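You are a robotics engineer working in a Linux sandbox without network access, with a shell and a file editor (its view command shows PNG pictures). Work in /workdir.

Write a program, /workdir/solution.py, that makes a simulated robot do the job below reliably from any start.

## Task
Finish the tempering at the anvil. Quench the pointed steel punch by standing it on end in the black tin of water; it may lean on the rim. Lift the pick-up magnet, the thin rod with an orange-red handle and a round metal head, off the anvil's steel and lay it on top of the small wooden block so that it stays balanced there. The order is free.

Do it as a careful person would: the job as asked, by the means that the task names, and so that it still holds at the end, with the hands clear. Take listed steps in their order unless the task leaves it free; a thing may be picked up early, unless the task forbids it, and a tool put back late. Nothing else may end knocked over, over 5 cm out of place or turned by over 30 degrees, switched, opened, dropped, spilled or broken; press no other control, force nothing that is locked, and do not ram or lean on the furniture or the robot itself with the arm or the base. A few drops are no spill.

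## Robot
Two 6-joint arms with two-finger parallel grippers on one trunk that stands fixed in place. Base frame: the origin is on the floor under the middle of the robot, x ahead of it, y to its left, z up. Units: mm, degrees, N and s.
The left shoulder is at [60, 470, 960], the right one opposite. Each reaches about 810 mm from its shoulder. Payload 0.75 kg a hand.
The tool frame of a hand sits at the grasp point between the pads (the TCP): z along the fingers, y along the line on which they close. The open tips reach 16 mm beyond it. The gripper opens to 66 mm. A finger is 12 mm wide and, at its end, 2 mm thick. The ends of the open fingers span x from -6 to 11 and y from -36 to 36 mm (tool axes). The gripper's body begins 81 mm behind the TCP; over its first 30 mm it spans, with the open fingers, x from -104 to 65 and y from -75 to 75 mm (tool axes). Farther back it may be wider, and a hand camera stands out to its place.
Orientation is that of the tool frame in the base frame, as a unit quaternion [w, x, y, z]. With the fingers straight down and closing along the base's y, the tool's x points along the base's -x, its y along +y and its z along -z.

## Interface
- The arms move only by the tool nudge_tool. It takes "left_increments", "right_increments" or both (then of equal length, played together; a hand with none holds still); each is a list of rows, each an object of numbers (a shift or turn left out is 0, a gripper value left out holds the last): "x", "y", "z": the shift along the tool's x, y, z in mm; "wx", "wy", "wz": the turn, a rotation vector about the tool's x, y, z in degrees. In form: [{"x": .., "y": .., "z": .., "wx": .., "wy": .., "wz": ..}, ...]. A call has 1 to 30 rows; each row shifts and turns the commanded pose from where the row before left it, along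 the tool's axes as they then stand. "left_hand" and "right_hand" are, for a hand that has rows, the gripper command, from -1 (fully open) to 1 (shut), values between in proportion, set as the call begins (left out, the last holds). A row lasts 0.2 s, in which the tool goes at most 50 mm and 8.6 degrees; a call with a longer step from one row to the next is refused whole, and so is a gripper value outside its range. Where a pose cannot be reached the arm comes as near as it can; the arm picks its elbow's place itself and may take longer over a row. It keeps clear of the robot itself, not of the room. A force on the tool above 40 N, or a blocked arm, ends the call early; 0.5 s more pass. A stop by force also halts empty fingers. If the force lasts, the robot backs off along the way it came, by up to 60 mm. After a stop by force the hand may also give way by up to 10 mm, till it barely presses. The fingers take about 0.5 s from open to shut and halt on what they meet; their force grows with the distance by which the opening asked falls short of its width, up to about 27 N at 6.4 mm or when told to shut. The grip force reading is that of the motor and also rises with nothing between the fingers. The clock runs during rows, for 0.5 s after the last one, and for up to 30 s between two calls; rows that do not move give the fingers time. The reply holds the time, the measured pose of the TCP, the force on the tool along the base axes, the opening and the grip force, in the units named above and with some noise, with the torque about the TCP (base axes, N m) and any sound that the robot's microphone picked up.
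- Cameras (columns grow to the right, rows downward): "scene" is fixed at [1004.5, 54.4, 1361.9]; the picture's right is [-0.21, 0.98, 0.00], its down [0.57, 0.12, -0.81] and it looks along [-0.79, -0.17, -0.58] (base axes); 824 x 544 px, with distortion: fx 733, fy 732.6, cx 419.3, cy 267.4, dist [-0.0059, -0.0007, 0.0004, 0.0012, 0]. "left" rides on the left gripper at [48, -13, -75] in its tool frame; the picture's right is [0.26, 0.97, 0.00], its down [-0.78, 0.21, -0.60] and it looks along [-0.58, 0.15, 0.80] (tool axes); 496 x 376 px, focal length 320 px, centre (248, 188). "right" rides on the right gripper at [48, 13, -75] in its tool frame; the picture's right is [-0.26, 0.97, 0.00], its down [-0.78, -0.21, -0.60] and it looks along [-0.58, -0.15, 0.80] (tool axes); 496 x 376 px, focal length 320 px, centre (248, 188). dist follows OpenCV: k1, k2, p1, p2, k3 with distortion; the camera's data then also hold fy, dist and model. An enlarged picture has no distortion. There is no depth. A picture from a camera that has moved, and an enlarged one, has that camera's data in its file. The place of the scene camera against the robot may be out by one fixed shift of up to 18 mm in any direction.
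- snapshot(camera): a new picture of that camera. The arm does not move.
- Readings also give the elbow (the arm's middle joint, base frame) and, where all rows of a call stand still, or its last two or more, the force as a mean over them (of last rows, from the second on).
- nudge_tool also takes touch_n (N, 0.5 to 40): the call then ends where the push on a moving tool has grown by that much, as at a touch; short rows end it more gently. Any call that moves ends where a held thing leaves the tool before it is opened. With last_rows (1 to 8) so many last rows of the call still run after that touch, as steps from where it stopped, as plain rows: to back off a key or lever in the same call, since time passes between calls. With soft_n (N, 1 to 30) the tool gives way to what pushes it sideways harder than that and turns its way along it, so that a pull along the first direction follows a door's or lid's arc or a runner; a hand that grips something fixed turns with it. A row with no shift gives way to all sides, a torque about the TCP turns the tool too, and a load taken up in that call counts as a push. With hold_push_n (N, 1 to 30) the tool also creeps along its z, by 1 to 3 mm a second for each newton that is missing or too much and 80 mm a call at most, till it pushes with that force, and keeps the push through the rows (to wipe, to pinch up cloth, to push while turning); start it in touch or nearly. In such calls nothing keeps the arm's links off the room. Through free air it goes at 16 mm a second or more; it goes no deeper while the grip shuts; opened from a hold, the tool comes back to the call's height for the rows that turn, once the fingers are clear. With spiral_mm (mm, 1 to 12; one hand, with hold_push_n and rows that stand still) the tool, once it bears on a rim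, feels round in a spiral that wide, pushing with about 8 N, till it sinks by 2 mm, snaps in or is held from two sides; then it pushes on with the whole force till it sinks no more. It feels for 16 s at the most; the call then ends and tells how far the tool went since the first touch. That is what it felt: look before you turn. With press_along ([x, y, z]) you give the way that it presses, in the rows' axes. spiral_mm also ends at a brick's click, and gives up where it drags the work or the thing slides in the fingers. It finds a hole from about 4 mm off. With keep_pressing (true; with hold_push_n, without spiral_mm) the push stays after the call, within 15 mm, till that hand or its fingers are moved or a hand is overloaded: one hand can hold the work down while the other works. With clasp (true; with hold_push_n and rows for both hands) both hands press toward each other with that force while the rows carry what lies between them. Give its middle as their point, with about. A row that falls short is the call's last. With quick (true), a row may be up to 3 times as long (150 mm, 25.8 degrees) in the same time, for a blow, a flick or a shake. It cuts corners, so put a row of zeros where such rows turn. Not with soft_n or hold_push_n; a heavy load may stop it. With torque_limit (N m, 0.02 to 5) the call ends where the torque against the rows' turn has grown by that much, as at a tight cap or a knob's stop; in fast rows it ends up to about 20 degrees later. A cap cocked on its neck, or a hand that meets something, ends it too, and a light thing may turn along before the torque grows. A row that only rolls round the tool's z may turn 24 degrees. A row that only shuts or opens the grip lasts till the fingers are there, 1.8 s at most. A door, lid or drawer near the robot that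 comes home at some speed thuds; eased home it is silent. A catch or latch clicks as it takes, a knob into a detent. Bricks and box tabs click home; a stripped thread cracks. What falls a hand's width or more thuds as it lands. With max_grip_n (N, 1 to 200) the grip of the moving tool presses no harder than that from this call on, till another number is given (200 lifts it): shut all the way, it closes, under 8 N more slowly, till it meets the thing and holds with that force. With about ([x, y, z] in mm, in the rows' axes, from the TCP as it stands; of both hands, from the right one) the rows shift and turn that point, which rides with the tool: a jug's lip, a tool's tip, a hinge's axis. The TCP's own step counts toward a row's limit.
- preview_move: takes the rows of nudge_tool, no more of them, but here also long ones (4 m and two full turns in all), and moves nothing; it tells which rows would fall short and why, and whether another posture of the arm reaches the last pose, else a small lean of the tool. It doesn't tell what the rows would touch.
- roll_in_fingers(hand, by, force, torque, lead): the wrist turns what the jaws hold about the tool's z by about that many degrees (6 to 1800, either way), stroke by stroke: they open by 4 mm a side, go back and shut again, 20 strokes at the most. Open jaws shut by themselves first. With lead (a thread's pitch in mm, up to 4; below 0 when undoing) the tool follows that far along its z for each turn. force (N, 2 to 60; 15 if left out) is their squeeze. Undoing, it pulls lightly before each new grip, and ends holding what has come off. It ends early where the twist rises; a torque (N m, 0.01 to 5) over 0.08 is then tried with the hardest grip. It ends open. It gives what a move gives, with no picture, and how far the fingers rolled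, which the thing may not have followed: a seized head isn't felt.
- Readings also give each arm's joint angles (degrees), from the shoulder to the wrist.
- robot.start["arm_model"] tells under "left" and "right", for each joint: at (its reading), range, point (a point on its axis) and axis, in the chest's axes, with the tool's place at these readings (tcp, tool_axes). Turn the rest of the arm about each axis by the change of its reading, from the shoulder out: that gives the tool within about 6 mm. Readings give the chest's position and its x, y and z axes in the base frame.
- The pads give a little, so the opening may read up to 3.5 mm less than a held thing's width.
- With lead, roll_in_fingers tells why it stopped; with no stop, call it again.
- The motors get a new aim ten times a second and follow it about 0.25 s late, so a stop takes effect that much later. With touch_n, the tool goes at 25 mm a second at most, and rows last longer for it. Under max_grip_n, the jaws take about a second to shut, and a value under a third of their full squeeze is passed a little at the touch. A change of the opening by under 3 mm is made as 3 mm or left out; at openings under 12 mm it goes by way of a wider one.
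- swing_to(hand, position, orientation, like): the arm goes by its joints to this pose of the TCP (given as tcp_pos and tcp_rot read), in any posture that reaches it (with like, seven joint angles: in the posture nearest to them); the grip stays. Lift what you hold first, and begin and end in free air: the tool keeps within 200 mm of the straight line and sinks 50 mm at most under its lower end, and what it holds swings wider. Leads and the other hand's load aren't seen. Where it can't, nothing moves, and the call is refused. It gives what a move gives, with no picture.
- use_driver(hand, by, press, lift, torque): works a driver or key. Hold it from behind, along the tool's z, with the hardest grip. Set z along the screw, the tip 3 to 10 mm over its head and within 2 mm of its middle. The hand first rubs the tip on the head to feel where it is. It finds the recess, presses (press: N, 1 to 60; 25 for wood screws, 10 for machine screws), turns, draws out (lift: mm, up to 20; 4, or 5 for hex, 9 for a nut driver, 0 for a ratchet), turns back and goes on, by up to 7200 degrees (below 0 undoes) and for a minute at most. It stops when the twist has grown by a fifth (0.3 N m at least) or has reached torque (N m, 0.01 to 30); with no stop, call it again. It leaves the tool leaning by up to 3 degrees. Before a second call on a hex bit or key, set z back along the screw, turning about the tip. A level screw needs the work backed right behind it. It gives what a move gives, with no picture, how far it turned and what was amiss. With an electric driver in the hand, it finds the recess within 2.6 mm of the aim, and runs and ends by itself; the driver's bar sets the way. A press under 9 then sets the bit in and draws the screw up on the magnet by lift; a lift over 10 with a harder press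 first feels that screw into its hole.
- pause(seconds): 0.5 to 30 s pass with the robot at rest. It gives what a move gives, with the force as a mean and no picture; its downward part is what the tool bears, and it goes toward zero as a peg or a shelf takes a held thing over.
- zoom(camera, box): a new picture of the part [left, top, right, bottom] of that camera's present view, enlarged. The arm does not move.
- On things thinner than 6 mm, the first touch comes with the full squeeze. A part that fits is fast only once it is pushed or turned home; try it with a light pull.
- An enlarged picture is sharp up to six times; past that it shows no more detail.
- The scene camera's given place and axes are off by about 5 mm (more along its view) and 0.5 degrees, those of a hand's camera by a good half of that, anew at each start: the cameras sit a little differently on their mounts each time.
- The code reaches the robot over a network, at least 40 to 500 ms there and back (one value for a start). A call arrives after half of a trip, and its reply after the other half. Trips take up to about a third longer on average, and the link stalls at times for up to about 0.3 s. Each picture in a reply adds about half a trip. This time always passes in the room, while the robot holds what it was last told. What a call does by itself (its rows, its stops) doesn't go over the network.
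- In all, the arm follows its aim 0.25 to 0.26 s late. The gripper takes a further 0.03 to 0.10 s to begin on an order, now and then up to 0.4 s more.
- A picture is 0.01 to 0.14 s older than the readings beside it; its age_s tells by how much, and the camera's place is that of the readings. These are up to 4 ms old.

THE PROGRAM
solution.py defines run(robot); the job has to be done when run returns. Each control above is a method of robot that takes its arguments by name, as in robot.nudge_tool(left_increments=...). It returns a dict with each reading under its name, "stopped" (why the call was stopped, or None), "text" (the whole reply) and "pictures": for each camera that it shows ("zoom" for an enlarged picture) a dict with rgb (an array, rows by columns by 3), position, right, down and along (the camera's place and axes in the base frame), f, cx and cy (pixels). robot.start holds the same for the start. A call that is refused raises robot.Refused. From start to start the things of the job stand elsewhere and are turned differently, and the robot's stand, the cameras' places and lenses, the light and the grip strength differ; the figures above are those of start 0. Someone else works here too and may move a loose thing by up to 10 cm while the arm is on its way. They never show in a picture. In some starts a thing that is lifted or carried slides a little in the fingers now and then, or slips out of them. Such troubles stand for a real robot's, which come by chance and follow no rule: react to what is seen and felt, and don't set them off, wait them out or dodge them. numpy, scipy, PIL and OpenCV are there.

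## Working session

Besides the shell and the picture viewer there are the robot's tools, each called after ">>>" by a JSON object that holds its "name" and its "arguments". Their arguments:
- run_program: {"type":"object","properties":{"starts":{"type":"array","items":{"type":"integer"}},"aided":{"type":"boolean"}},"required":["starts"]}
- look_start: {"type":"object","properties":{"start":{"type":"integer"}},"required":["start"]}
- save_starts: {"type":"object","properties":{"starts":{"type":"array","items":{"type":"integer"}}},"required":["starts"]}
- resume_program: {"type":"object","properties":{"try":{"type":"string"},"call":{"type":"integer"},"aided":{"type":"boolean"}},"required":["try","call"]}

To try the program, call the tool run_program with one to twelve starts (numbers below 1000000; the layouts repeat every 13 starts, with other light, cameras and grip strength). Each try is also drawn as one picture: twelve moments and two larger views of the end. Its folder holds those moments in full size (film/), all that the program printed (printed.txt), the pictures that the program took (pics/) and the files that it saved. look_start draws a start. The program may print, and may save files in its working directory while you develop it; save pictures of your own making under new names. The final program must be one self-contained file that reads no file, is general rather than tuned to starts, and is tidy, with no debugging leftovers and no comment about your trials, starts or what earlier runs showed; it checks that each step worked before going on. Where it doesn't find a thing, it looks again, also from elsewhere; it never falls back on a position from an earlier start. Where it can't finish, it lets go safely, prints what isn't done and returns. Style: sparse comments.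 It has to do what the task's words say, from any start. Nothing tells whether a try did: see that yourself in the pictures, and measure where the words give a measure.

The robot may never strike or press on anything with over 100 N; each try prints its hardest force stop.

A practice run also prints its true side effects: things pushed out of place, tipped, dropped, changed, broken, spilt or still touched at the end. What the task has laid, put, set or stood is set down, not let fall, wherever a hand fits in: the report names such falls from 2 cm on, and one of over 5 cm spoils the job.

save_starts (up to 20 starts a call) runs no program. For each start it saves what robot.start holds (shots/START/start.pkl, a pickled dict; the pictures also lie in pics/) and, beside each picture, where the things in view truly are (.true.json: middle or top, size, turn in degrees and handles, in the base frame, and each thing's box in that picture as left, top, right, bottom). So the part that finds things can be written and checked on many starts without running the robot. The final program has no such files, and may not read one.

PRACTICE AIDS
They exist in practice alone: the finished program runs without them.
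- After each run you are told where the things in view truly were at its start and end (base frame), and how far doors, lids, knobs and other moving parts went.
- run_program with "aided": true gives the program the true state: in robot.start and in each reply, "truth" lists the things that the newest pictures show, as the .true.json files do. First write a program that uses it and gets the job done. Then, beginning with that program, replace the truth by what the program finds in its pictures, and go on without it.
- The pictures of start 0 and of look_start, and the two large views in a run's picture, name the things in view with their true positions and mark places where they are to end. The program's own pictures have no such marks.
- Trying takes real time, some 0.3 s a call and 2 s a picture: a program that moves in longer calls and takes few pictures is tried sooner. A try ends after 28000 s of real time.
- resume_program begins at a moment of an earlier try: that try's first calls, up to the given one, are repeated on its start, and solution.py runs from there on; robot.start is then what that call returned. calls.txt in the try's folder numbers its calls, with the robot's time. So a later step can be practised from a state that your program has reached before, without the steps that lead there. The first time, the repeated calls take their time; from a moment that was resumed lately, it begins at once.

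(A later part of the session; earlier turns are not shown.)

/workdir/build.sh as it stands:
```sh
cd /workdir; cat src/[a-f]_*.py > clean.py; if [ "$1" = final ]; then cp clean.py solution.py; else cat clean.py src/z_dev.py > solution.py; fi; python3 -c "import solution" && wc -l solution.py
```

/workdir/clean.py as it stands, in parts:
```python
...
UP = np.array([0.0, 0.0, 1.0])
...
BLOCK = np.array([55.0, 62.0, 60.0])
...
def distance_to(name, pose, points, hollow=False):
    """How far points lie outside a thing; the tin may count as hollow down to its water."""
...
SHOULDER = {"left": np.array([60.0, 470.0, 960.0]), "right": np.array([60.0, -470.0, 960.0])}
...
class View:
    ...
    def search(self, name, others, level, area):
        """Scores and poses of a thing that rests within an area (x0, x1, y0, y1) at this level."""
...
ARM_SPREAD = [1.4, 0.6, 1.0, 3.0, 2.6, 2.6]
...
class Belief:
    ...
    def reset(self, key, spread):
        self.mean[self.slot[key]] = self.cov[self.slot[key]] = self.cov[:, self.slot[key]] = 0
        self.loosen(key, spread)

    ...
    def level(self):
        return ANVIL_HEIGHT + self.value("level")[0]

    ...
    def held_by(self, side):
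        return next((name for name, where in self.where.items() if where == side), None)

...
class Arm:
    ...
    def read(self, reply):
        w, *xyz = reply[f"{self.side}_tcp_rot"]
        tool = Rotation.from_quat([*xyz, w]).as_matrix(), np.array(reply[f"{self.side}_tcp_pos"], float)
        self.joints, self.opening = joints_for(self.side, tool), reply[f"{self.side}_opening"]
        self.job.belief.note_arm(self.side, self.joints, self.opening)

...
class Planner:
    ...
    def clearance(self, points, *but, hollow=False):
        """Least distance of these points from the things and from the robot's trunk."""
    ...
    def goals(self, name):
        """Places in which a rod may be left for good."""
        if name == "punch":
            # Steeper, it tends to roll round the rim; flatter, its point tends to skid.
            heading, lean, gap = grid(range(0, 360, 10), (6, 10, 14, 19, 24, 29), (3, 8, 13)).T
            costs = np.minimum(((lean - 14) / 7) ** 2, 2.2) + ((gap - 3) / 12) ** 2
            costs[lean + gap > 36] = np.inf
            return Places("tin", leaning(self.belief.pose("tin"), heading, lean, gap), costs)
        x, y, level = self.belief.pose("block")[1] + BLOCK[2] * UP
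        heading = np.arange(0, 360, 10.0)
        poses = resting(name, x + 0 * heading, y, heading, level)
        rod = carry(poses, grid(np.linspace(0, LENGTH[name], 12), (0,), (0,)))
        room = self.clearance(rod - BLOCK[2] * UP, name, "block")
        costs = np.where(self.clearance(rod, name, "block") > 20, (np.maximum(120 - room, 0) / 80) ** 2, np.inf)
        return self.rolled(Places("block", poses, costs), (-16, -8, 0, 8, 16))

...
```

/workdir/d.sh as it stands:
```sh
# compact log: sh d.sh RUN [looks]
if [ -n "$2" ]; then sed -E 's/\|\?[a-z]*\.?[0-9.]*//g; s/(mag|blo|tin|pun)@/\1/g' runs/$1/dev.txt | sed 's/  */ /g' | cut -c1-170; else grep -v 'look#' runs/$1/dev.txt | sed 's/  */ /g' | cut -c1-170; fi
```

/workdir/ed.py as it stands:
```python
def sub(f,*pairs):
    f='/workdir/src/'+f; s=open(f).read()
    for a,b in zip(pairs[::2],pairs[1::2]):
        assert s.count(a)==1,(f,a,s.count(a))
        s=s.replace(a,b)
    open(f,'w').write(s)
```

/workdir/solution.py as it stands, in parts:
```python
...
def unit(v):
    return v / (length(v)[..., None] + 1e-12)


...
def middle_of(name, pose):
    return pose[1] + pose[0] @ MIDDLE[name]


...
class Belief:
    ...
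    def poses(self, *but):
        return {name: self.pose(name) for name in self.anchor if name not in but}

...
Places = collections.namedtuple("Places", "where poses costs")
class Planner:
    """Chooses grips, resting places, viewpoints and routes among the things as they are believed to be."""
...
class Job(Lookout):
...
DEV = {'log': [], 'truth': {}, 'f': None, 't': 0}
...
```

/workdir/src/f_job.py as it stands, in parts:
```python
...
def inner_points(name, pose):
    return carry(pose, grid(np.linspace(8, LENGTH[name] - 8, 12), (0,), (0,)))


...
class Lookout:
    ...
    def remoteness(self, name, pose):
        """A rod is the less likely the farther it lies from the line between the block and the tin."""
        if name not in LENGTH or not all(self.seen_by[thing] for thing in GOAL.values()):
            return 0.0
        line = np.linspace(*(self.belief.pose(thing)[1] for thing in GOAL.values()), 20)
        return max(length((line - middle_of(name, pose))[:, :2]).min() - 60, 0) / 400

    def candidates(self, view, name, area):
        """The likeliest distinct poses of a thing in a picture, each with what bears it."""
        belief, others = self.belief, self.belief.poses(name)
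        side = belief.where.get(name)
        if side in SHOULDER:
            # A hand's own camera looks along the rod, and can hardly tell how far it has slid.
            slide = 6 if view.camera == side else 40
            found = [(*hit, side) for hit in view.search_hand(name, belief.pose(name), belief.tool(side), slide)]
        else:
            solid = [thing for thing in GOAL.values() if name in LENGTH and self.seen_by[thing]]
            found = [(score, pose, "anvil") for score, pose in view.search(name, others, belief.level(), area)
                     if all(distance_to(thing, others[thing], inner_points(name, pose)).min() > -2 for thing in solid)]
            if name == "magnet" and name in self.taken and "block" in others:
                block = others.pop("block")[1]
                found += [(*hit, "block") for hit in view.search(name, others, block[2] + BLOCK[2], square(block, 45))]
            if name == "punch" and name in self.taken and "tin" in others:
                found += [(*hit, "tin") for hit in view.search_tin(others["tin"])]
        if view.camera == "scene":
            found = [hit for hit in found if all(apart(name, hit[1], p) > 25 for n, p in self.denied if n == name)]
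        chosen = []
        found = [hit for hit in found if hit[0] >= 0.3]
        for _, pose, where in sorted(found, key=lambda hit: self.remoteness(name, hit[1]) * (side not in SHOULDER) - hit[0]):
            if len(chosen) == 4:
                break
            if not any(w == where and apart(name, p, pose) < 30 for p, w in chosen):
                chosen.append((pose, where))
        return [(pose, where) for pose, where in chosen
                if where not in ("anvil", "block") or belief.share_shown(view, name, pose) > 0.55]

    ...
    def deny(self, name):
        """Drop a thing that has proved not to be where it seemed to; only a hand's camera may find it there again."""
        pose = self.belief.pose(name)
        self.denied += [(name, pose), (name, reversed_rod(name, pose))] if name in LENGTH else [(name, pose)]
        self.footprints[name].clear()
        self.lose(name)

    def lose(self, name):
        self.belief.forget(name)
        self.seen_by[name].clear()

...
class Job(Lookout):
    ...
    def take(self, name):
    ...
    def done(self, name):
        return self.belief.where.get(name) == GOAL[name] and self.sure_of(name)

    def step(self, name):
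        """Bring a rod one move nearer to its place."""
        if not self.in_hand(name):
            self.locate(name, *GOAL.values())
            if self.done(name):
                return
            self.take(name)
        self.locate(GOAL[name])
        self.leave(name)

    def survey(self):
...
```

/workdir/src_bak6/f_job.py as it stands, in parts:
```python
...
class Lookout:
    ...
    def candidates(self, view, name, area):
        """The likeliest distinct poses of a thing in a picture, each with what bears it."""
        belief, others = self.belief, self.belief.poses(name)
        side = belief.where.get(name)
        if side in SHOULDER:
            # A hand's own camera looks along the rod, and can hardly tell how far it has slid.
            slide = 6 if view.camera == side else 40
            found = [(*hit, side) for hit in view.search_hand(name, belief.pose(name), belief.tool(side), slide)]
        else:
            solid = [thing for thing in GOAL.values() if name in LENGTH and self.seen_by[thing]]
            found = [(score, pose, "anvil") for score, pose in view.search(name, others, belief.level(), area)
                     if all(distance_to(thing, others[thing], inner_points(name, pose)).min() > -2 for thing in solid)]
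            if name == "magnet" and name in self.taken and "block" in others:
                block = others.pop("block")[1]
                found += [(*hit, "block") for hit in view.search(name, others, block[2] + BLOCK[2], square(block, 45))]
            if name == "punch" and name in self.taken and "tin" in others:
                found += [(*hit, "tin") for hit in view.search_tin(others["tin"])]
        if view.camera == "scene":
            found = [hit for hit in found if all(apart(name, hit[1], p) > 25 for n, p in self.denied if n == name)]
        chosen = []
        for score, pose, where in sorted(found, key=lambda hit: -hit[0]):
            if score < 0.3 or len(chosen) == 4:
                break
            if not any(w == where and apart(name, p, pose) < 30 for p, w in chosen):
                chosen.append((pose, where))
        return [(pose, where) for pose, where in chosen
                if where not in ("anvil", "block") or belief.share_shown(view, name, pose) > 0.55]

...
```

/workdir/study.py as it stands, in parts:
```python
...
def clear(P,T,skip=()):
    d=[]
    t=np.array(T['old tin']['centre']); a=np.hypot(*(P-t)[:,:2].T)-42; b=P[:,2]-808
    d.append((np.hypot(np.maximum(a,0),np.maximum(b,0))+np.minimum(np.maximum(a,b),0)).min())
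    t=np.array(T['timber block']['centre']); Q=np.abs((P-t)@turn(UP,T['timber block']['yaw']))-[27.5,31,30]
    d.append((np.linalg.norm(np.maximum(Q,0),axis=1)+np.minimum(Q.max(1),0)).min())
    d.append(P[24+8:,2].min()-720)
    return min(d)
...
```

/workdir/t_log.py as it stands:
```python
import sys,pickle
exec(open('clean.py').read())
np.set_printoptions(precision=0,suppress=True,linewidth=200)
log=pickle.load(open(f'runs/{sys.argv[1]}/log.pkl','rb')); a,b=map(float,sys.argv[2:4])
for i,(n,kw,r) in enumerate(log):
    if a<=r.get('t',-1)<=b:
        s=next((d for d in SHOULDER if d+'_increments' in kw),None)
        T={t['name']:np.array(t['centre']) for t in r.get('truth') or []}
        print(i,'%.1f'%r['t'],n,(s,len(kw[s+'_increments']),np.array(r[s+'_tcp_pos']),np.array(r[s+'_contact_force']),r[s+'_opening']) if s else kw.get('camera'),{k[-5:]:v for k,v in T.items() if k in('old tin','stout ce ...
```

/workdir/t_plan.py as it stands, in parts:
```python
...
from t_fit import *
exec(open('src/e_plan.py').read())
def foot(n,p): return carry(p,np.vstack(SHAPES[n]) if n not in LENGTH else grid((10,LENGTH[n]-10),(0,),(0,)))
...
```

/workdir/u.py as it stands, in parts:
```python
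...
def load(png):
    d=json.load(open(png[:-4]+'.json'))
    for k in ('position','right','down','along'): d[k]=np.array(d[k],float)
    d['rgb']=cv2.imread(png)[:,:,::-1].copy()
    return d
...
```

```bash
cd /workdir && cat > e.py <<'EOF'
from ed import sub
sub('f_job.py', '''        found = [hit for hit in found if hit[0] >= 0.3]
        for _, pose, where in sorted(found, key=lambda hit: self.remoteness(name, hit[1]) * (side not in SHOULDER) - hit[0]):
            if len(chosen) == 4:
                break
''', '''        for score, pose, where in sorted(found, key=lambda hit: -hit[0]):
            if score < 0.3 or len(chosen) == 4:
                break
''', '''            found = [(score, pose, "anvil") for score, pose in view.search(name, others, belief.level(), area)
''', '''            found = [(score - self.remoteness(name, pose), pose, "anvil")
                     for score, pose in view.search(name, others, belief.level(), area)
''', '''        self.footprints[name].clear()
        self.lose(name)
''', '''        self.footprints[name].clear()
        self.lose(name)
        for side in SHOULDER:
            if not self.belief.held_by(side):
                self.belief.reset(side, ARM_SPREAD)
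''', '''            if self.done(name):
                return
            self.take(name)
''', '''            if self.done(name):
                return
            if name == "punch" and self.magnet_overhangs():
                name = "magnet"
            self.take(name)
''', '''    def step(self, name):
        """Bring a rod one move nearer to its place."""
''', '''    def magnet_overhangs(self):
        """Whether the punch, if lifted, might knock the magnet off the block."""
        above = inner_points("punch", self.belief.pose("punch")) + BLOCK[2] * UP
        return self.done("magnet") and distance_to("magnet", self.belief.pose("magnet"), above).min() < 30

    def step(self, name):
        """Bring a rod one move nearer to its place, or turn the magnet out of its way."""
''')
sub('e_plan.py', '''        costs = np.where(self.clearance(rod, name, "block") > 20, (np.maximum(120 - room, 0) / 80) ** 2, np.inf)
''', '''        costs = (np.maximum(120 - room, 0) / 80) ** 2 + (np.maximum(50 - room, 0) / 7) ** 2
        costs[self.clearance(rod, name, "block") < 20] = np.inf
''')
EOF
python3 e.py && sh build.sh && cat > t_over.py <<'EOF'
import sys,pickle,glob
exec(open('clean.py').read())
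o=[]
for d in sorted(glob.glob('runs/01[789]*')+glob.glob('runs/02*')):
    views=pickle.load(open(d+'/views.pkl','rb'))
    m=[distance_to('magnet',P['magnet'],inner_points('punch',P['punch'])+60*UP).min() for k,c,p,P,st in views if st['where'].get('magnet')=='block' and st['where'].get('punch')=='anvil']
    if m: o.append((round(min(m)),d[5:]))
print(sorted(o)[:20])
EOF
python3 t_over.py; python3 t_rel.py 022;  python3 t_log.py 022_start169 200 265 | tail -12;  python3 t_log.py 022_start173 190 265 | tail -10; python3 t_log.py 022_start150 200 265 | tail -10
```

```text
1566 solution.py
[(-4, '022_start172'), (28, '017_start125'), (31, '018_start125'), (36, '020_start151'), (37, '017_start112'), (37, '018_start138'), (39, '018_start128'), (45, '020_start161'), (46, '018_start133'), (47, '018_start135'), (47, '022_start164'), (48, '019_start146'), (50, '019_start148'), (50, '020_start159'), (53, '017_start129'), (54, '021_start146'), (55, '019_start147'), (57, '022_start171'), (58, '020_start158'), (58, '021_start158')]
022_start129  lean 13 tip along -1 side -0 z 5 | (-14,2,781) (-14,2,780) (-14,2,780) (-14,1,780) (-14,1,780) (-21,-1,780) (-21,1,780)o (-20,0,780)
022_start150  lean 13 tip along 2 side 0 z 1 | (-8,2,780) (-11,2,780) (-12,1,780) (-13,2,779) (-13,1,780) (-18,-1,779) (-18,1,779)o (-18,-1,779)
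022_start164  lean 12 tip along -0 side -2 z 5 | (-11,-0,784) (-12,0,781) (-11,-1,781) (-11,-1,781) (-11,-1,783) (-19,-3,781) (-21,-2,780)o (-21,-2,780)
022_start165  lean 13 tip along -0 side 2 z 4 | (-12,-0,781) (-13,0,781) (-13,1,781) (-13,1,781) (-14,1,780) (-16,3,780) (-19,3,780)o (-19,3,780)
022_start166  lean 11 tip along -5 side -5 z 3 | (-13,-3,781) (-14,-3,781) (-14,-3,781) (-15,-4,781) (-15,-5,781) (-20,-6,781) (-21,-2,780)o (-21,-2,780)
022_start167  lean 12 tip along 3 side -2 z 4 | (-8,-2,783) (-8,-2,781) (-8,-2,781) (-9,-3,781) (-9,-3,781) (-15,-4,779) (-14,-2,777)o (-14,-2,777)
022_start168  lean 14 tip along 6 side 0 z 1 | (-8,-1,781) (-7,-1,780) (-7,-1,780) (-7,-2,780) (-7,-2,781) (-19,-2,780) (-21,-1,780)o (-20,-0,780)
022_start169  lean 13 tip along 4 side -2 z 4 | (-6,1,781) (-7,1,781) (-8,-0,781) (-8,-1,780) (-8,-1,780) (-18,-5,780) (1,-6,769)o (0,-5,769)
022_start170  lean 12 tip along -0 side -3 z 1 | (-7,-1,782) (-8,-0,780) (-9,-1,780) (-9,-2,780) (-10,-2,780) (-16,-1,779) (-17,-2,778)o (-16,-1,778)
022_start171  lean 14 tip along -3 side -2 z 3 | (-15,-2,782) (-17,-2,780) (-17,-2,780) (-17,-2,780) (-17,-2,780) (-17,-3,780) (-19,-2,779)o (-19,-2,779)
022_start172  lean 13 tip along -5 side -1 z 3 | (-15,1,780) (-15,-0,780) (-15,-0,780) (-16,-1,780) (-16,-2,780) (-20,-5,780) (-19,-4,780)o (-19,-4,780)
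022_start173  lean 13 tip along -0 side -1 z 2 | (-10,-3,781) (-11,-3,780) (-11,-3,780) (-13,-3,780) (-13,-3,779) (-18,-2,779) (-18,-2,779)o (-18,-2,779)
104 232.5 nudge_tool ('left', 4, array([478., 126., 873.]), array([ 6., -2.,  4.]), 21.6) {'punch': array([473., 125., 828.]), 'd tin': array([478., 128., 764.]), 'andle': array([ 523., -299.,  788.])} 
105 234.0 nudge_tool ('left', 4, array([478., 126., 851.]), array([ 5., -3.,  2.]), 21.6) {'punch': array([473., 124., 805.]), 'd tin': array([478., 128., 764.]), 'andle': array([ 523., -299.,  788.])} 
106 235.4 nudge_tool ('left', 3, array([477., 126., 839.]), array([-3.,  2.,  1.]), 21.6) {'punch': array([472., 125., 793.]), 'd tin': array([478., 128., 764.]), 'andle': array([ 523., -299.,  788.])} 
107 236.9 nudge_tool ('left', 4, array([478., 125., 826.]), array([-0.,  1.,  3.]), 21.6) {'punch': array([473., 124., 781.]), 'd tin': array([478., 128., 764.]), 'andle': array([ 523., -299.,  788.])} 
108 238.0 nudge_tool ('left', 2, array([478., 124., 826.]), array([1., 2., 5.]), 21.6) {'punch': array([473., 123., 781.]), 'd tin': array([478., 128., 764.]), 'andle': array([ 523., -299.,  788.])} 
109 239.2 nudge_tool ('left', 2, array([478., 124., 825.]), array([-3.,  4.,  9.]), 21.6) {'punch': array([473., 122., 781.]), 'd tin': array([478., 128., 764.]), 'andle': array([ 523., -299.,  788.])} 
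110 240.4 nudge_tool ('left', 2, array([479., 123., 825.]), array([ 0.,  1., 11.]), 21.6) {'punch': array([474., 121., 780.]), 'd tin': array([478., 128., 764.]), 'andle': array([ 523., -299.,  788.])} 
111 242.0 nudge_tool ('left', 4, array([479., 122., 825.]), array([ 0., -0., -4.]), 21.6) {'punch': array([474., 121., 780.]), 'd tin': array([478., 128., 764.]), 'andle': array([ 523., -299.,  788.])} 
114 245.9 nudge_tool ('left', 8, array([475., 112., 824.]), array([18., -8., -0.]), 21.6) {'punch': array([470., 111., 780.]), 'd tin': array([478., 128., 764.]), 'andle': array([ 523., -299.,  788.])} 
115 248.1 nudge_tool ('left', 6, array([473., 111., 824.]), array([13., -4., -2.]), 32.4) {'punch': array([483., 120., 769.]), 'd tin': array([478., 123., 764.]), 'andle': array([ 523., -299.,  788.])} 
116 251.6 nudge_tool ('left', 14, array([471., 110., 897.]), array([-2.,  2., -9.]), 32.4) {'punch': array([482., 120., 769.]), 'd tin': array([478., 123., 764.]), 'andle': array([ 523., -299.,  788.])} 
119 258.4 nudge_tool ('left', 24, array([ 340.,  419., 1096.]), array([14., -3.,  6.]), 32.4) {'punch': array([482., 120., 769.]), 'd tin': array([478., 123., 764.]), 'andle': array([ 523., -299.,  788.])} 
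105 203.7 nudge_tool ('left', 2, array([514., 141., 818.]), array([1., 0., 4.]), 21.4) {'punch': array([515., 146., 783.]), 'd tin': array([507., 152., 764.]), 'andle': array([ 513., -190.,  788.])} 
106 204.7 nudge_tool ('left', 2, array([514., 141., 815.]), array([-0.,  0.,  3.]), 21.4) {'punch': array([515., 146., 781.]), 'd tin': array([507., 152., 764.]), 'andle': array([ 513., -190.,  788.])} 
107 205.7 nudge_tool ('left', 2, array([514., 140., 814.]), array([-6.,  4.,  7.]), 21.4) {'punch': array([516., 145., 780.]), 'd tin': array([507., 152., 764.]), 'andle': array([ 513., -190.,  788.])} 
108 206.6 nudge_tool ('left', 2, array([514., 139., 814.]), array([-4.,  4.,  7.]), 21.4) {'punch': array([516., 145., 780.]), 'd tin': array([507., 152., 764.]), 'andle': array([ 513., -190.,  788.])} 
109 207.8 nudge_tool ('left', 3, array([516., 137., 813.]), array([-2.,  0.,  9.]), 21.4) {'punch': array([517., 143., 780.]), 'd tin': array([507., 152., 764.]), 'andle': array([ 513., -190.,  788.])} 
110 209.1 nudge_tool ('left', 4, array([516., 136., 813.]), array([-5.,  2., -5.]), 21.4) {'punch': array([517., 143., 779.]), 'd tin': array([507., 152., 764.]), 'andle': array([ 513., -190.,  788.])} 
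113 213.4 nudge_tool ('left', 10, array([521., 129., 813.]), array([-15.,  12.,   6.]), 21.4) {'punch': array([522., 135., 779.]), 'd tin': array([510., 149., 764.]), 'andle': array([ 513., -190.,  788.])} 
114 215.4 nudge_tool ('left', 6, array([521., 128., 813.]), array([-11.,   8.,   4.]), 32.5) {'punch': array([523., 134., 779.]), 'd tin': array([511., 148., 764.]), 'andle': array([ 513., -190.,  788.])} 
115 219.2 nudge_tool ('left', 16, array([521., 124., 891.]), array([ 1., -1., -8.]), 32.5) {'punch': array([524., 132., 779.]), 'd tin': array([512., 145., 764.]), 'andle': array([ 513., -190.,  788.])} 
118 224.8 nudge_tool ('left', 13, array([ 358.,  420., 1100.]), array([10., -3.,  3.]), 32.5) {'punch': array([524., 132., 779.]), 'd tin': array([512., 145., 764.]), 'andle': array([ 513., -190.,  788.])} 
105 226.6 nudge_tool ('left', 4, array([509., 196., 815.]), array([ 2., -1.,  3.]), 21.5) {'punch': array([506., 196., 786.]), 'd tin': array([500., 205., 764.]), 'andle': array([ 530., -146.,  788.])} 
106 227.9 nudge_tool ('left', 3, array([508., 197., 810.]), array([-9.,  6.,  2.]), 21.5) {'punch': array([505., 198., 780.]), 'd tin': array([500., 205., 764.]), 'andle': array([ 530., -146.,  788.])} 
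107 229.3 nudge_tool ('left', 3, array([510., 196., 810.]), array([-6.,  4.,  7.]), 21.5) {'punch': array([507., 196., 780.]), 'd tin': array([500., 205., 764.]), 'andle': array([ 530., -146.,  788.])} 
108 230.4 nudge_tool ('left', 2, array([511., 195., 809.]), array([-7.,  3.,  7.]), 21.5) {'punch': array([508., 196., 780.]), 'd tin': array([500., 205., 764.]), 'andle': array([ 530., -146.,  788.])} 
109 231.5 nudge_tool ('left', 2, array([512., 194., 808.]), array([-3.,  1., 10.]), 21.5) {'punch': array([508., 195., 779.]), 'd tin': array([500., 205., 764.]), 'andle': array([ 530., -146.,  788.])} 
110 233.0 nudge_tool ('left', 4, array([512., 194., 808.]), array([-1.,  0., -2.]), 21.5) {'punch': array([509., 195., 780.]), 'd tin': array([500., 205., 764.]), 'andle': array([ 530., -146.,  788.])} 
113 237.7 nudge_tool ('left', 10, array([522., 189., 808.]), array([-15.,  10.,   4.]), 21.5) {'punch': array([518., 190., 779.]), 'd tin': array([504., 202., 764.]), 'andle': array([ 530., -146.,  788.])} 
114 240.7 nudge_tool ('left', 6, array([522., 189., 808.]), array([ 2., -1.,  1.]), 32.5) {'punch': array([518., 189., 779.]), 'd tin': array([505., 202., 764.]), 'andle': array([ 530., -146.,  788.])} 
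115 244.6 nudge_tool ('left', 16, array([523., 188., 881.]), array([-1.,  0., -9.]), 32.5) {'punch': array([519., 188., 779.]), 'd tin': array([505., 200., 764.]), 'andle': array([ 530., -146.,  788.])} 
118 251.3 nudge_tool ('left', 12, array([ 341.,  422., 1100.]), array([12., -4.,  6.]), 32.5) {'punch': array([519., 188., 779.]), 'd tin': array([505., 200., 764.])} 
```

```bash
cd /workdir && sh build.sh && cat >> solution.py <<'EOF'

# test only: the first laying of the magnet points it at the punch
_goals, _release = Planner.goals, Job.release
def goals(s, name):
    places = _goals(s, name)
    if name == 'magnet' and not DEV.get('laid') and 'punch' in s.belief.where:
        to = unit((middle_of('punch', s.belief.pose('punch')) - s.belief.pose('block')[1]) * [1, 1, 0])
        roll = np.abs(places.poses[0][:, 2, 1])
        places = Places('block', places.poses, 20 * (1 - places.poses[0][..., 0] @ to) + 5 * roll)
    return places
def release(s, name, where):
    _release(s, name, where); DEV['laid'] = DEV.get('laid') or where == 'block'
Planner.goals, Job.release = goals, release
_run2 = run
def run(robot):
    DEV['laid'] = False; _run2(robot)
EOF
python3 -c "import solution"
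```

```text
1566 solution.py
```

>>> {"name": "run_program", "arguments": {"starts": [172,164,173], "aided": true}}

```text
start 172: the program ran to its end; ended at 388 s after 167 calls; force stops 0; side effects: none; picture: runs/023_start172/film.png
truly, at the start (base frame, mm): stout centre punch middle [495.0, -70.0, 731.0], turned 90.0 degrees; old tin middle [539.0, 94.0, 764.0], turned -160.0 degrees; pick-up magnet middle [548.0, -60.0, 728.0], turned 6.0 degrees; timber block middle [506.0, -184.0, 750.0], turned 63.0 degrees; magnet handle middle [555.0, -117.0, 728.0], slid to 85.0 (shut 0.0, open 85.0)
truly, at the end (base frame, mm): stout centre punch middle [554.0, 77.0, 779.0], turned 118.0 degrees; old tin middle [543.0, 92.0, 764.0], turned -157.0 degrees; pick-up magnet middle [485.0, -183.0, 788.0], turned 90.0 degrees; timber block middle [506.0, -184.0, 750.0], turned 63.0 degrees; magnet handle middle [542.0, -182.0, 788.0], slid to 85.0 (shut 0.0, open 85.0)
truly, parts that move: magnet handle slides from 0 (shut) to 85 (open) mm: 85 at the start, 85 to 85 on the way, 85 at the end; magnet inner tube slides from 0 (shut) to 74 (open) mm: 74 at the start, 74 to 74 on the way, 74 at the end
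The magnet is in its place.
The punch is in its place.

start 164: the program ran to its end; ended at 310 s after 158 calls; force stops 0; side effects: none; picture: runs/023_start164/film.png
truly, at the start (base frame, mm): stout centre punch middle [445.0, 30.0, 731.0], turned 90.0 degrees; old tin middle [452.0, 165.0, 764.0], turned 67.0 degrees; pick-up magnet middle [498.0, 39.0, 728.0], turned 6.0 degrees; timber block middle [462.0, -82.0, 750.0], turned -73.0 degrees; magnet handle middle [505.0, -17.0, 728.0], slid to 85.0 (shut 0.0, open 85.0); magnet inner tube middle [502.0, 11.0, 728.0], slid to 74.0 (shut 0.0, open 74.0)
truly, at the end (base frame, mm): stout centre punch middle [450.0, 148.0, 770.0], turned -5.0 degrees; old tin middle [450.0, 160.0, 764.0], turned 70.0 degrees; pick-up magnet middle [484.0, -73.0, 788.0], turned -70.0 degrees; timber block middle [463.0, -82.0, 750.0], turned -73.0 degrees; gas forge plug middle [512.0, -455.0, 930.0], turned 90.0 degrees; gas forge cord middle [615.0, -481.0, 820.0]
truly, parts that move: magnet handle slides from 0 (shut) to 85 (open) mm: 85 at the start, 85 to 85 on the way, 85 at the end; magnet inner tube slides from 0 (shut) to 74 (open) mm: 74 at the start, 74 to 74 on the way, 74 at the end
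The magnet is in its place.
The punch is in its place.

start 173: the program ran to its end; ended at 283 s after 151 calls; force stops 0; side effects: none; picture: runs/023_start173/film.png
truly, at the start (base frame, mm): stout centre punch middle [492.0, -43.0, 731.0], turned 106.0 degrees; old tin middle [507.0, 152.0, 764.0], turned -170.0 degrees; pick-up magnet middle [548.0, -11.0, 728.0], turned 6.0 degrees; timber block middle [532.0, -168.0, 750.0], turned 110.0 degrees; magnet inner tube middle [552.0, -39.0, 728.0], slid to 74.0 (shut 0.0, open 74.0); magnet handle middle [555.0, -67.0, 728.0], slid to 85.0 (shut 0.0, open 85.0)
truly, at the end (base frame, mm): stout centre punch middle [521.0, 131.0, 780.0], turned 135.0 degrees; old tin middle [510.0, 146.0, 764.0], turned -171.0 degrees; pick-up magnet middle [512.0, -174.0, 788.0], turned -80.0 degrees; timber block middle [532.0, -168.0, 750.0], turned 110.0 degrees; gas forge plug middle [562.0, -505.0, 930.0], turned 90.0 degrees; gas forge cord middle [665.0, -531.0, 820.0]
truly, parts that move: magnet inner tube slides from 0 (shut) to 74 (open) mm: 74 at the start, 74 to 74 on the way, 74 at the end; magnet handle slides from 0 (shut) to 85 (open) mm: 85 at the start, 85 to 85 on the way, 85 at the end
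The magnet is in its place.
The punch is in its place.
```

```bash
cd /workdir && for s in 172 164 173; do grep -E 'grip|place|TROUBLE' runs/023_start$s/dev.txt | sed 's/  */ /g' | head -5; done; python3 t_log.py 023_start164 255 300 | tail -7; sh build.sh
```

```text
 9 grip magnet right s=95 a=12 r=-10 flip=True lee 7
 51 place magnet block [ 506. -188. 788.] h=100 lean 90
 81 grip magnet right s=97 a=6 r=-0 flip=True lee 24
 111 place magnet block [ 506. -185. 787.] h=180 lean 90
 140 grip punch right s=55 a=12 r=-0 flip=False lee 9
 8 grip magnet left s=89 a=-36 r=0 flip=True lee 8
 42 place magnet block [462. -93. 788.] h=100 lean 90
 67 grip magnet right s=102 a=0 r=-0 flip=False lee 17
 104 place magnet block [463. -90. 788.] h=20 lean 90
 128 grip punch right s=41 a=12 r=-5 flip=False lee 8
 9 grip magnet right s=49 a=18 r=-10 flip=True lee 8
 47 place magnet block [ 526. -175. 788.] h=110 lean 90
 69 grip magnet right s=101 a=6 r=-0 flip=False lee 19
 98 place magnet block [ 526. -170. 788.] h=-170 lean 90
 122 grip punch right s=55 a=12 r=-5 flip=False lee 8
142 271.2 nudge_tool ('left', 4, array([445., 164., 810.]), array([-13.,   8.,  -4.]), 21.4) {'punch': array([450., 161., 784.]), 'd tin': array([452., 165., 764.]), 'andle': array([430., -93., 788.])} 
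145 278.5 nudge_tool ('left', 27, array([436., 153., 812.]), array([ 6., -3.,  2.]), 21.4) {'punch': array([441., 150., 785.]), 'd tin': array([452., 165., 764.]), 'andle': array([430., -93., 788.])} 
146 280.3 nudge_tool ('left', 6, array([434., 153., 809.]), array([11., -7.,  0.]), 32.4) {'punch': array([450., 149., 770.]), 'd tin': array([450., 161., 764.]), 'andle': array([430., -93., 788.])} 
147 283.9 nudge_tool ('left', 15, array([436., 148., 886.]), array([-1., -0., -8.]), 32.4) {'punch': array([450., 148., 770.]), 'd tin': array([450., 160., 764.]), 'andle': array([430., -93., 788.])} 
150 291.3 nudge_tool ('left', 30, array([ 345.,  431., 1094.]), array([13., -4.,  7.]), 32.4) {'punch': array([450., 148., 770.]), 'd tin': array([450., 160., 764.])} 
152 297.7 nudge_tool ('right', 20, array([415.,  80., 914.]), array([-14., -18.,   1.]), 32.7) {'punch': array([450., 148., 770.]), 'd tin': array([450., 160., 764.]), 'andle': array([430., -93., 788.])} 
153 298.9 nudge_tool ('right', 2, array([415.,  81., 914.]), array([-15., -18.,   0.]), 65.5) {'punch': array([450., 148., 770.]), 'd tin': array([450., 160., 764.]), 'andle': array([430., -93., 788.])} 
1566 solution.py
```

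>>> {"name": "run_program", "arguments": {"starts": [174,175,176,177,178,179,180,181,182,183,184,185], "aided": true}}

```text
start 174: the program ran to its end; ended at 275 s after 117 calls; force stops 0; side effects: none; picture: runs/024_start174/film.png
truly, at the start (base frame, mm): stout centre punch middle [445.0, 30.0, 731.0], turned 90.0 degrees; old tin middle [478.0, 177.0, 764.0], turned -66.0 degrees; pick-up magnet middle [498.0, 39.0, 728.0], turned 6.0 degrees; timber block middle [482.0, -110.0, 750.0], turned -131.0 degrees; magnet handle middle [505.0, -17.0, 728.0], slid to 85.0 (shut 0.0, open 85.0); gas forge plug middle [512.0, -455.0, 930.0], turned 90.0 degrees
truly, at the end (base frame, mm): stout centre punch middle [470.0, 166.0, 777.0], turned 31.0 degrees; old tin middle [478.0, 177.0, 764.0], turned -66.0 degrees; pick-up magnet middle [496.0, -88.0, 788.0], turned -30.0 degrees; timber block middle [482.0, -110.0, 750.0], turned -131.0 degrees; gas forge cord middle [615.0, -481.0, 820.0]; magnet handle middle [467.0, -138.0, 788.0], slid to 85.0 (shut 0.0, open 85.0)
truly, parts that move: magnet handle slides from 0 (shut) to 85 (open) mm: 85 at the start, 85 to 85 on the way, 85 at the end; magnet inner tube slides from 0 (shut) to 74 (open) mm: 74 at the start, 74 to 74 on the way, 74 at the end
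The magnet is in its place.
The punch is in its place.

start 175: the program ran to its end; ended at 282 s after 118 calls; force stops 0; side effects: none; picture: runs/024_start175/film.png
truly, at the start (base frame, mm): stout centre punch middle [445.0, 30.0, 731.0], turned 90.0 degrees; old tin middle [475.0, 160.0, 764.0], turned -69.0 degrees; pick-up magnet middle [498.0, 39.0, 728.0], turned 6.0 degrees; timber block middle [485.0, -120.0, 750.0], turned 90.0 degrees; magnet handle middle [505.0, -17.0, 728.0], slid to 85.0 (shut 0.0, open 85.0)
truly, at the end (base frame, mm): stout centre punch middle [461.0, 144.0, 779.0], turned 28.0 degrees; old tin middle [474.0, 156.0, 764.0], turned -68.0 degrees; pick-up magnet middle [503.0, -100.0, 788.0], turned -40.0 degrees; timber block middle [485.0, -120.0, 750.0], turned 90.0 degrees; gas forge cord middle [615.0, -481.0, 820.0]; magnet handle middle [466.0, -144.0, 788.0], slid to 85.0 (shut 0.0, open 85.0)
truly, parts that move: magnet handle slides from 0 (shut) to 85 (open) mm: 85 at the start, 85 to 85 on the way, 85 at the end; magnet inner tube slides from 0 (shut) to 74 (open) mm: 74 at the start, 74 to 74 on the way, 74 at the end
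The magnet is in its place.
The punch is in its place.

start 176: the program ran to its end; ended at 236 s after 119 calls; force stops 0; side effects: none; picture: runs/024_start176/film.png
truly, at the start (base frame, mm): stout centre punch middle [495.0, 69.0, 731.0], turned 101.0 degrees; old tin middle [500.0, 205.0, 764.0], turned 169.0 degrees; pick-up magnet middle [548.0, 39.0, 728.0], turned 6.0 degrees; timber block middle [513.0, -110.0, 750.0], turned 146.0 degrees; magnet handle middle [555.0, -17.0, 728.0], slid to 85.0 (shut 0.0, open 85.0)
truly, at the end (base frame, mm): stout centre punch middle [517.0, 193.0, 780.0], turned 133.0 degrees; old tin middle [500.0, 205.0, 764.0], turned 169.0 degrees; pick-up magnet middle [496.0, -99.0, 788.0], turned 51.0 degrees; timber block middle [514.0, -109.0, 750.0], turned 145.0 degrees
truly, parts that move: magnet handle slides from 0 (shut) to 85 (open) mm: 85 at the start, 85 to 85 on the way, 85 at the end; magnet inner tube slides from 0 (shut) to 74 (open) mm: 74 at the start, 74 to 74 on the way, 74 at the end
The magnet is in its place.
The punch is in its place.

start 177: the program ran to its end; ended at 285 s after 130 calls; force stops 0; side effects: none; picture: runs/024_start177/film.png
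truly, at the start (base frame, mm): stout centre punch middle [445.0, 30.0, 731.0], turned 90.0 degrees; old tin middle [452.0, 165.0, 764.0], turned 67.0 degrees; pick-up magnet middle [498.0, 40.0, 728.0], turned 6.0 degrees; timber block middle [462.0, -82.0, 750.0], turned -73.0 degrees; magnet handle middle [505.0, -17.0, 728.0], slid to 85.0 (shut 0.0, open 85.0)
truly, at the end (base frame, mm): stout centre punch middle [432.0, 156.0, 779.0], turned -3.0 degrees; old tin middle [450.0, 162.0, 764.0], turned 70.0 degrees; pick-up magnet middle [443.0, -81.0, 788.0], turned 79.0 degrees; timber block middle [462.0, -82.0, 750.0], turned -73.0 degrees; gas forge cord middle [615.0, -480.0, 820.0]
truly, parts that move: magnet handle slides from 0 (shut) to 85 (open) mm: 85 at the start, 85 to 85 on the way, 85 at the end; magnet inner tube slides from 0 (shut) to 74 (open) mm: 74 at the start, 74 to 74 on the way, 74 at the end
the punch has moved
The magnet is in its place.
The punch is in its place.

start 178: the program ran to its end; ended at 249 s after 124 calls; force stops 0; side effects: none; picture: runs/024_start178/film.png
truly, at the start (base frame, mm): stout centre punch middle [499.0, -49.0, 731.0], turned -94.0 degrees; old tin middle [534.0, 133.0, 764.0], turned -129.0 degrees; pick-up magnet middle [548.0, -10.0, 728.0], turned 6.0 degrees; timber block middle [528.0, -245.0, 750.0], turned 173.0 degrees; magnet handle middle [555.0, -67.0, 728.0], slid to 85.0 (shut 0.0, open 85.0)
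truly, at the end (base frame, mm): stout centre punch middle [543.0, 128.0, 769.0], turned 63.0 degrees; old tin middle [538.0, 129.0, 764.0], turned -125.0 degrees; pick-up magnet middle [546.0, -229.0, 788.0], turned -50.0 degrees; timber block middle [528.0, -245.0, 750.0], turned 173.0 degrees; gas forge plug middle [562.0, -505.0, 930.0], turned 90.0 degrees; magnet handle middle [502.0, -266.0, 788.0], slid to 85.0 (shut 0.0, open 85.0); magnet inner tube middle [524.0, -248.0, 788.0], slid to 74.0 (shut 0.0, open 74.0)
truly, parts that move: magnet handle slides from 0 (shut) to 85 (open) mm: 85 at the start, 85 to 85 on the way, 85 at the end; magnet inner tube slides from 0 (shut) to 74 (open) mm: 74 at the start, 74 to 74 on the way, 74 at the end
The magnet is in its place.
The punch is in its place.

start 179: the program ran to its end; ended at 251 s after 124 calls; force stops 0; side effects: none; picture: runs/024_start179/film.png
truly, at the start (base frame, mm): stout centre punch middle [445.0, 30.0, 731.0], turned 90.0 degrees; old tin middle [482.0, 184.0, 764.0], turned 134.0 degrees; pick-up magnet middle [498.0, 39.0, 728.0], turned 6.0 degrees; timber block middle [534.0, -172.0, 750.0], turned -13.0 degrees; magnet handle middle [505.0, -17.0, 728.0], slid to 85.0 (shut 0.0, open 85.0); gas forge plug middle [512.0, -455.0, 930.0], turned 90.0 degrees
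truly, at the end (base frame, mm): stout centre punch middle [463.0, 169.0, 781.0], turned 21.0 degrees; old tin middle [481.0, 181.0, 764.0], turned 135.0 degrees; pick-up magnet middle [540.0, -149.0, 788.0], turned -10.0 degrees; timber block middle [534.0, -172.0, 750.0], turned -13.0 degrees; gas forge plug middle [512.0, -455.0, 930.0], turned 90.0 degrees; gas forge cord middle [615.0, -481.0, 820.0]; magnet handle middle [530.0, -206.0, 788.0], slid to 85.0 (shut 0.0, open 85.0); magnet inner tube middle [535.0, -178.0, 788.0], slid to 74.0 (shut 0.0, open 74.0)
truly, parts that move: magnet handle slides from 0 (shut) to 85 (open) mm: 85 at the start, 85 to 85 on the way, 85 at the end; magnet inner tube slides from 0 (shut) to 74 (open) mm: 74 at the start, 74 to 74 on the way, 74 at the end
The magnet is in its place.
The punch is in its place.

start 180: the program ran to its end; ended at 254 s after 123 calls; force stops 0; side effects: none; picture: runs/024_start180/film.png
truly, at the start (base frame, mm): stout centre punch middle [445.0, -70.0, 731.0], turned 90.0 degrees; old tin middle [495.0, 59.0, 764.0], turned -98.0 degrees; pick-up magnet middle [498.0, -61.0, 728.0], turned 6.0 degrees; timber block middle [492.0, -300.0, 750.0], turned 50.0 degrees; gas forge plug middle [512.0, -555.0, 930.0], turned 90.0 degrees; magnet handle middle [505.0, -117.0, 728.0], slid to 85.0 (shut 0.0, open 85.0); magnet inner tube middle [502.0, -89.0, 728.0], slid to 74.0 (shut 0.0, open 74.0)
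truly, at the end (base frame, mm): stout centre punch middle [511.0, 43.0, 779.0], turned 115.0 degrees; old tin middle [499.0, 57.0, 764.0], turned -97.0 degrees; pick-up magnet middle [505.0, -275.0, 788.0], turned -19.0 degrees; timber block middle [493.0, -299.0, 750.0], turned 50.0 degrees; gas forge plug middle [512.0, -555.0, 930.0], turned 90.0 degrees; magnet handle middle [486.0, -330.0, 788.0], slid to 85.0 (shut 0.0, open 85.0); magnet inner tube middle [495.0, -303.0, 788.0], slid to 74.0 (shut 0.0, open 74.0); gas forge cord middle [615.0, -581.0, 820.0]
truly, parts that move: magnet handle slides from 0 (shut) to 85 (open) mm: 85 at the start, 85 to 85 on the way, 85 at the end; magnet inner tube slides from 0 (shut) to 74 (open) mm: 74 at the start, 74 to 74 on the way, 74 at the end
The magnet is in its place.
The punch is in its place.

start 181: the program ran to its end; ended at 245 s after 120 calls; force stops 0; side effects: none; picture: runs/024_start181/film.png
truly, at the start (base frame, mm): stout centre punch middle [445.0, 30.0, 731.0], turned 90.0 degrees; old tin middle [450.0, 176.0, 764.0], turned 35.0 degrees; pick-up magnet middle [498.0, 40.0, 728.0], turned 6.0 degrees; timber block middle [533.0, -125.0, 750.0], turned 164.0 degrees; magnet handle middle [505.0, -17.0, 728.0], slid to 85.0 (shut 0.0, open 85.0); gas forge plug middle [512.0, -455.0, 930.0], turned 90.0 degrees; magnet inner tube middle [502.0, 11.0, 728.0], slid to 74.0 (shut 0.0, open 74.0)
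truly, at the end (base frame, mm): stout centre punch middle [431.0, 172.0, 780.0], turned 12.0 degrees; old tin middle [450.0, 176.0, 764.0], turned 34.0 degrees; pick-up magnet middle [549.0, -100.0, 788.0], turned -30.0 degrees; timber block middle [533.0, -125.0, 750.0], turned 164.0 degrees; gas forge plug middle [512.0, -455.0, 930.0], turned 90.0 degrees; gas forge cord middle [615.0, -480.0, 820.0]; magnet handle middle [520.0, -150.0, 788.0], slid to 85.0 (shut 0.0, open 85.0)
truly, parts that move: magnet handle slides from 0 (shut) to 85 (open) mm: 85 at the start, 85 to 85 on the way, 85 at the end; magnet inner tube slides from 0 (shut) to 74 (open) mm: 74 at the start, 74 to 74 on the way, 74 at the end
The magnet is in its place.
The punch is in its place.

start 182: the program ran to its end; ended at 268 s after 123 calls; force stops 0; side effects: none; picture: runs/024_start182/film.png
truly, at the start (base frame, mm): stout centre punch middle [445.0, -20.0, 731.0], turned 90.0 degrees; old tin middle [478.0, 128.0, 764.0], turned -156.0 degrees; pick-up magnet middle [498.0, -10.0, 728.0], turned 6.0 degrees; timber block middle [514.0, -268.0, 750.0], turned 133.0 degrees; magnet handle middle [505.0, -67.0, 728.0], slid to 85.0 (shut 0.0, open 85.0); gas forge plug middle [512.0, -505.0, 930.0], turned 90.0 degrees
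truly, at the end (base frame, mm): stout centre punch middle [466.0, 113.0, 780.0], turned 48.0 degrees; old tin middle [478.0, 128.0, 764.0], turned -156.0 degrees; pick-up magnet middle [511.0, -244.0, 788.0], turned 10.0 degrees; timber block middle [514.0, -268.0, 750.0], turned 133.0 degrees; gas forge plug middle [512.0, -505.0, 930.0], turned 90.0 degrees; magnet handle middle [521.0, -300.0, 788.0], slid to 85.0 (shut 0.0, open 85.0); gas forge cord middle [615.0, -530.0, 820.0]
truly, parts that move: magnet handle slides from 0 (shut) to 85 (open) mm: 85 at the start, 85 to 85 on the way, 85 at the end; magnet inner tube slides from 0 (shut) to 74 (open) mm: 74 at the start, 74 to 74 on the way, 74 at the end
The magnet is in its place.
The punch is in its place.

start 183: the program ran to its end; ended at 296 s after 118 calls; force stops 0; side effects: none; picture: runs/024_start183/film.png
truly, at the start (base frame, mm): stout centre punch middle [445.0, -20.0, 731.0], turned 90.0 degrees; old tin middle [441.0, 118.0, 764.0], turned -84.0 degrees; pick-up magnet middle [498.0, -10.0, 728.0], turned 6.0 degrees; timber block middle [505.0, -264.0, 750.0], turned 171.0 degrees; magnet handle middle [505.0, -67.0, 728.0], slid to 85.0 (shut 0.0, open 85.0); magnet inner tube middle [502.0, -39.0, 728.0], slid to 74.0 (shut 0.0, open 74.0); gas forge plug middle [512.0, -505.0, 930.0], turned 90.0 degrees
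truly, at the end (base frame, mm): stout centre punch middle [453.0, 98.0, 779.0], turned 135.0 degrees; old tin middle [442.0, 112.0, 764.0], turned -86.0 degrees; pick-up magnet middle [502.0, -241.0, 788.0], turned 10.0 degrees; timber block middle [505.0, -264.0, 750.0], turned 171.0 degrees; gas forge plug middle [512.0, -505.0, 930.0], turned 90.0 degrees; magnet handle middle [512.0, -297.0, 788.0], slid to 85.0 (shut 0.0, open 85.0); magnet inner tube middle [507.0, -269.0, 788.0], slid to 74.0 (shut 0.0, open 74.0); gas forge cord middle [615.0, -530.0, 820.0]
truly, parts that move: magnet handle slides from 0 (shut) to 85 (open) mm: 85 at the start, 85 to 85 on the way, 85 at the end; magnet inner tube slides from 0 (shut) to 74 (open) mm: 74 at the start, 74 to 74 on the way, 74 at the end
The magnet is in its place.
The punch is in its place.

start 184: the program ran to its end; ended at 289 s after 125 calls; force stops 0; side effects: none; picture: runs/024_start184/film.png
truly, at the start (base frame, mm): stout centre punch middle [432.0, -26.0, 731.0], turned -81.0 degrees; old tin middle [461.0, 133.0, 764.0], turned -47.0 degrees; pick-up magnet middle [498.0, -10.0, 728.0], turned 6.0 degrees; timber block middle [494.0, -261.0, 750.0], turned -31.0 degrees; magnet handle middle [505.0, -67.0, 728.0], slid to 85.0 (shut 0.0, open 85.0); gas forge plug middle [512.0, -505.0, 930.0], turned 90.0 degrees
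truly, at the end (base frame, mm): stout centre punch middle [467.0, 122.0, 770.0], turned 28.0 degrees; old tin middle [462.0, 128.0, 764.0], turned -45.0 degrees; pick-up magnet middle [497.0, -236.0, 788.0], turned 0.0 degrees; timber block middle [494.0, -261.0, 750.0], turned -31.0 degrees; gas forge plug middle [512.0, -505.0, 930.0], turned 90.0 degrees; magnet handle middle [498.0, -293.0, 788.0], slid to 85.0 (shut 0.0, open 85.0); gas forge cord middle [615.0, -530.0, 820.0]
truly, parts that move: magnet handle slides from 0 (shut) to 85 (open) mm: 85 at the start, 85 to 85 on the way, 85 at the end; magnet inner tube slides from 0 (shut) to 74 (open) mm: 74 at the start, 74 to 74 on the way, 74 at the end
The magnet is in its place.
The punch is in its place.

start 185: the program ran to its end; ended at 255 s after 126 calls; force stops 0; side effects: none; picture: runs/024_start185/film.png
truly, at the start (base frame, mm): stout centre punch middle [495.0, -70.0, 731.0], turned 90.0 degrees; old tin middle [539.0, 94.0, 764.0], turned -160.0 degrees; pick-up magnet middle [548.0, -60.0, 728.0], turned 6.0 degrees; timber block middle [506.0, -184.0, 750.0], turned 63.0 degrees; magnet handle middle [555.0, -117.0, 728.0], slid to 85.0 (shut 0.0, open 85.0); magnet inner tube middle [552.0, -89.0, 728.0], slid to 74.0 (shut 0.0, open 74.0)
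truly, at the end (base frame, mm): stout centre punch middle [552.0, 75.0, 780.0], turned 102.0 degrees; old tin middle [543.0, 92.0, 764.0], turned -162.0 degrees; pick-up magnet middle [485.0, -185.0, 788.0], turned 90.0 degrees; timber block middle [506.0, -184.0, 750.0], turned 63.0 degrees; gas forge plug middle [562.0, -555.0, 930.0], turned 90.0 degrees; magnet inner tube middle [514.0, -185.0, 788.0], slid to 74.0 (shut 0.0, open 74.0); magnet handle middle [543.0, -185.0, 788.0], slid to 85.0 (shut 0.0, open 85.0); gas forge cord middle [665.0, -580.0, 820.0]
truly, parts that move: magnet handle slides from 0 (shut) to 85 (open) mm: 85 at the start, 85 to 85 on the way, 85 at the end; magnet inner tube slides from 0 (shut) to 74 (open) mm: 74 at the start, 74 to 74 on the way, 74 at the end
the magnet has moved
The magnet is in its place.
The punch is in its place.
```

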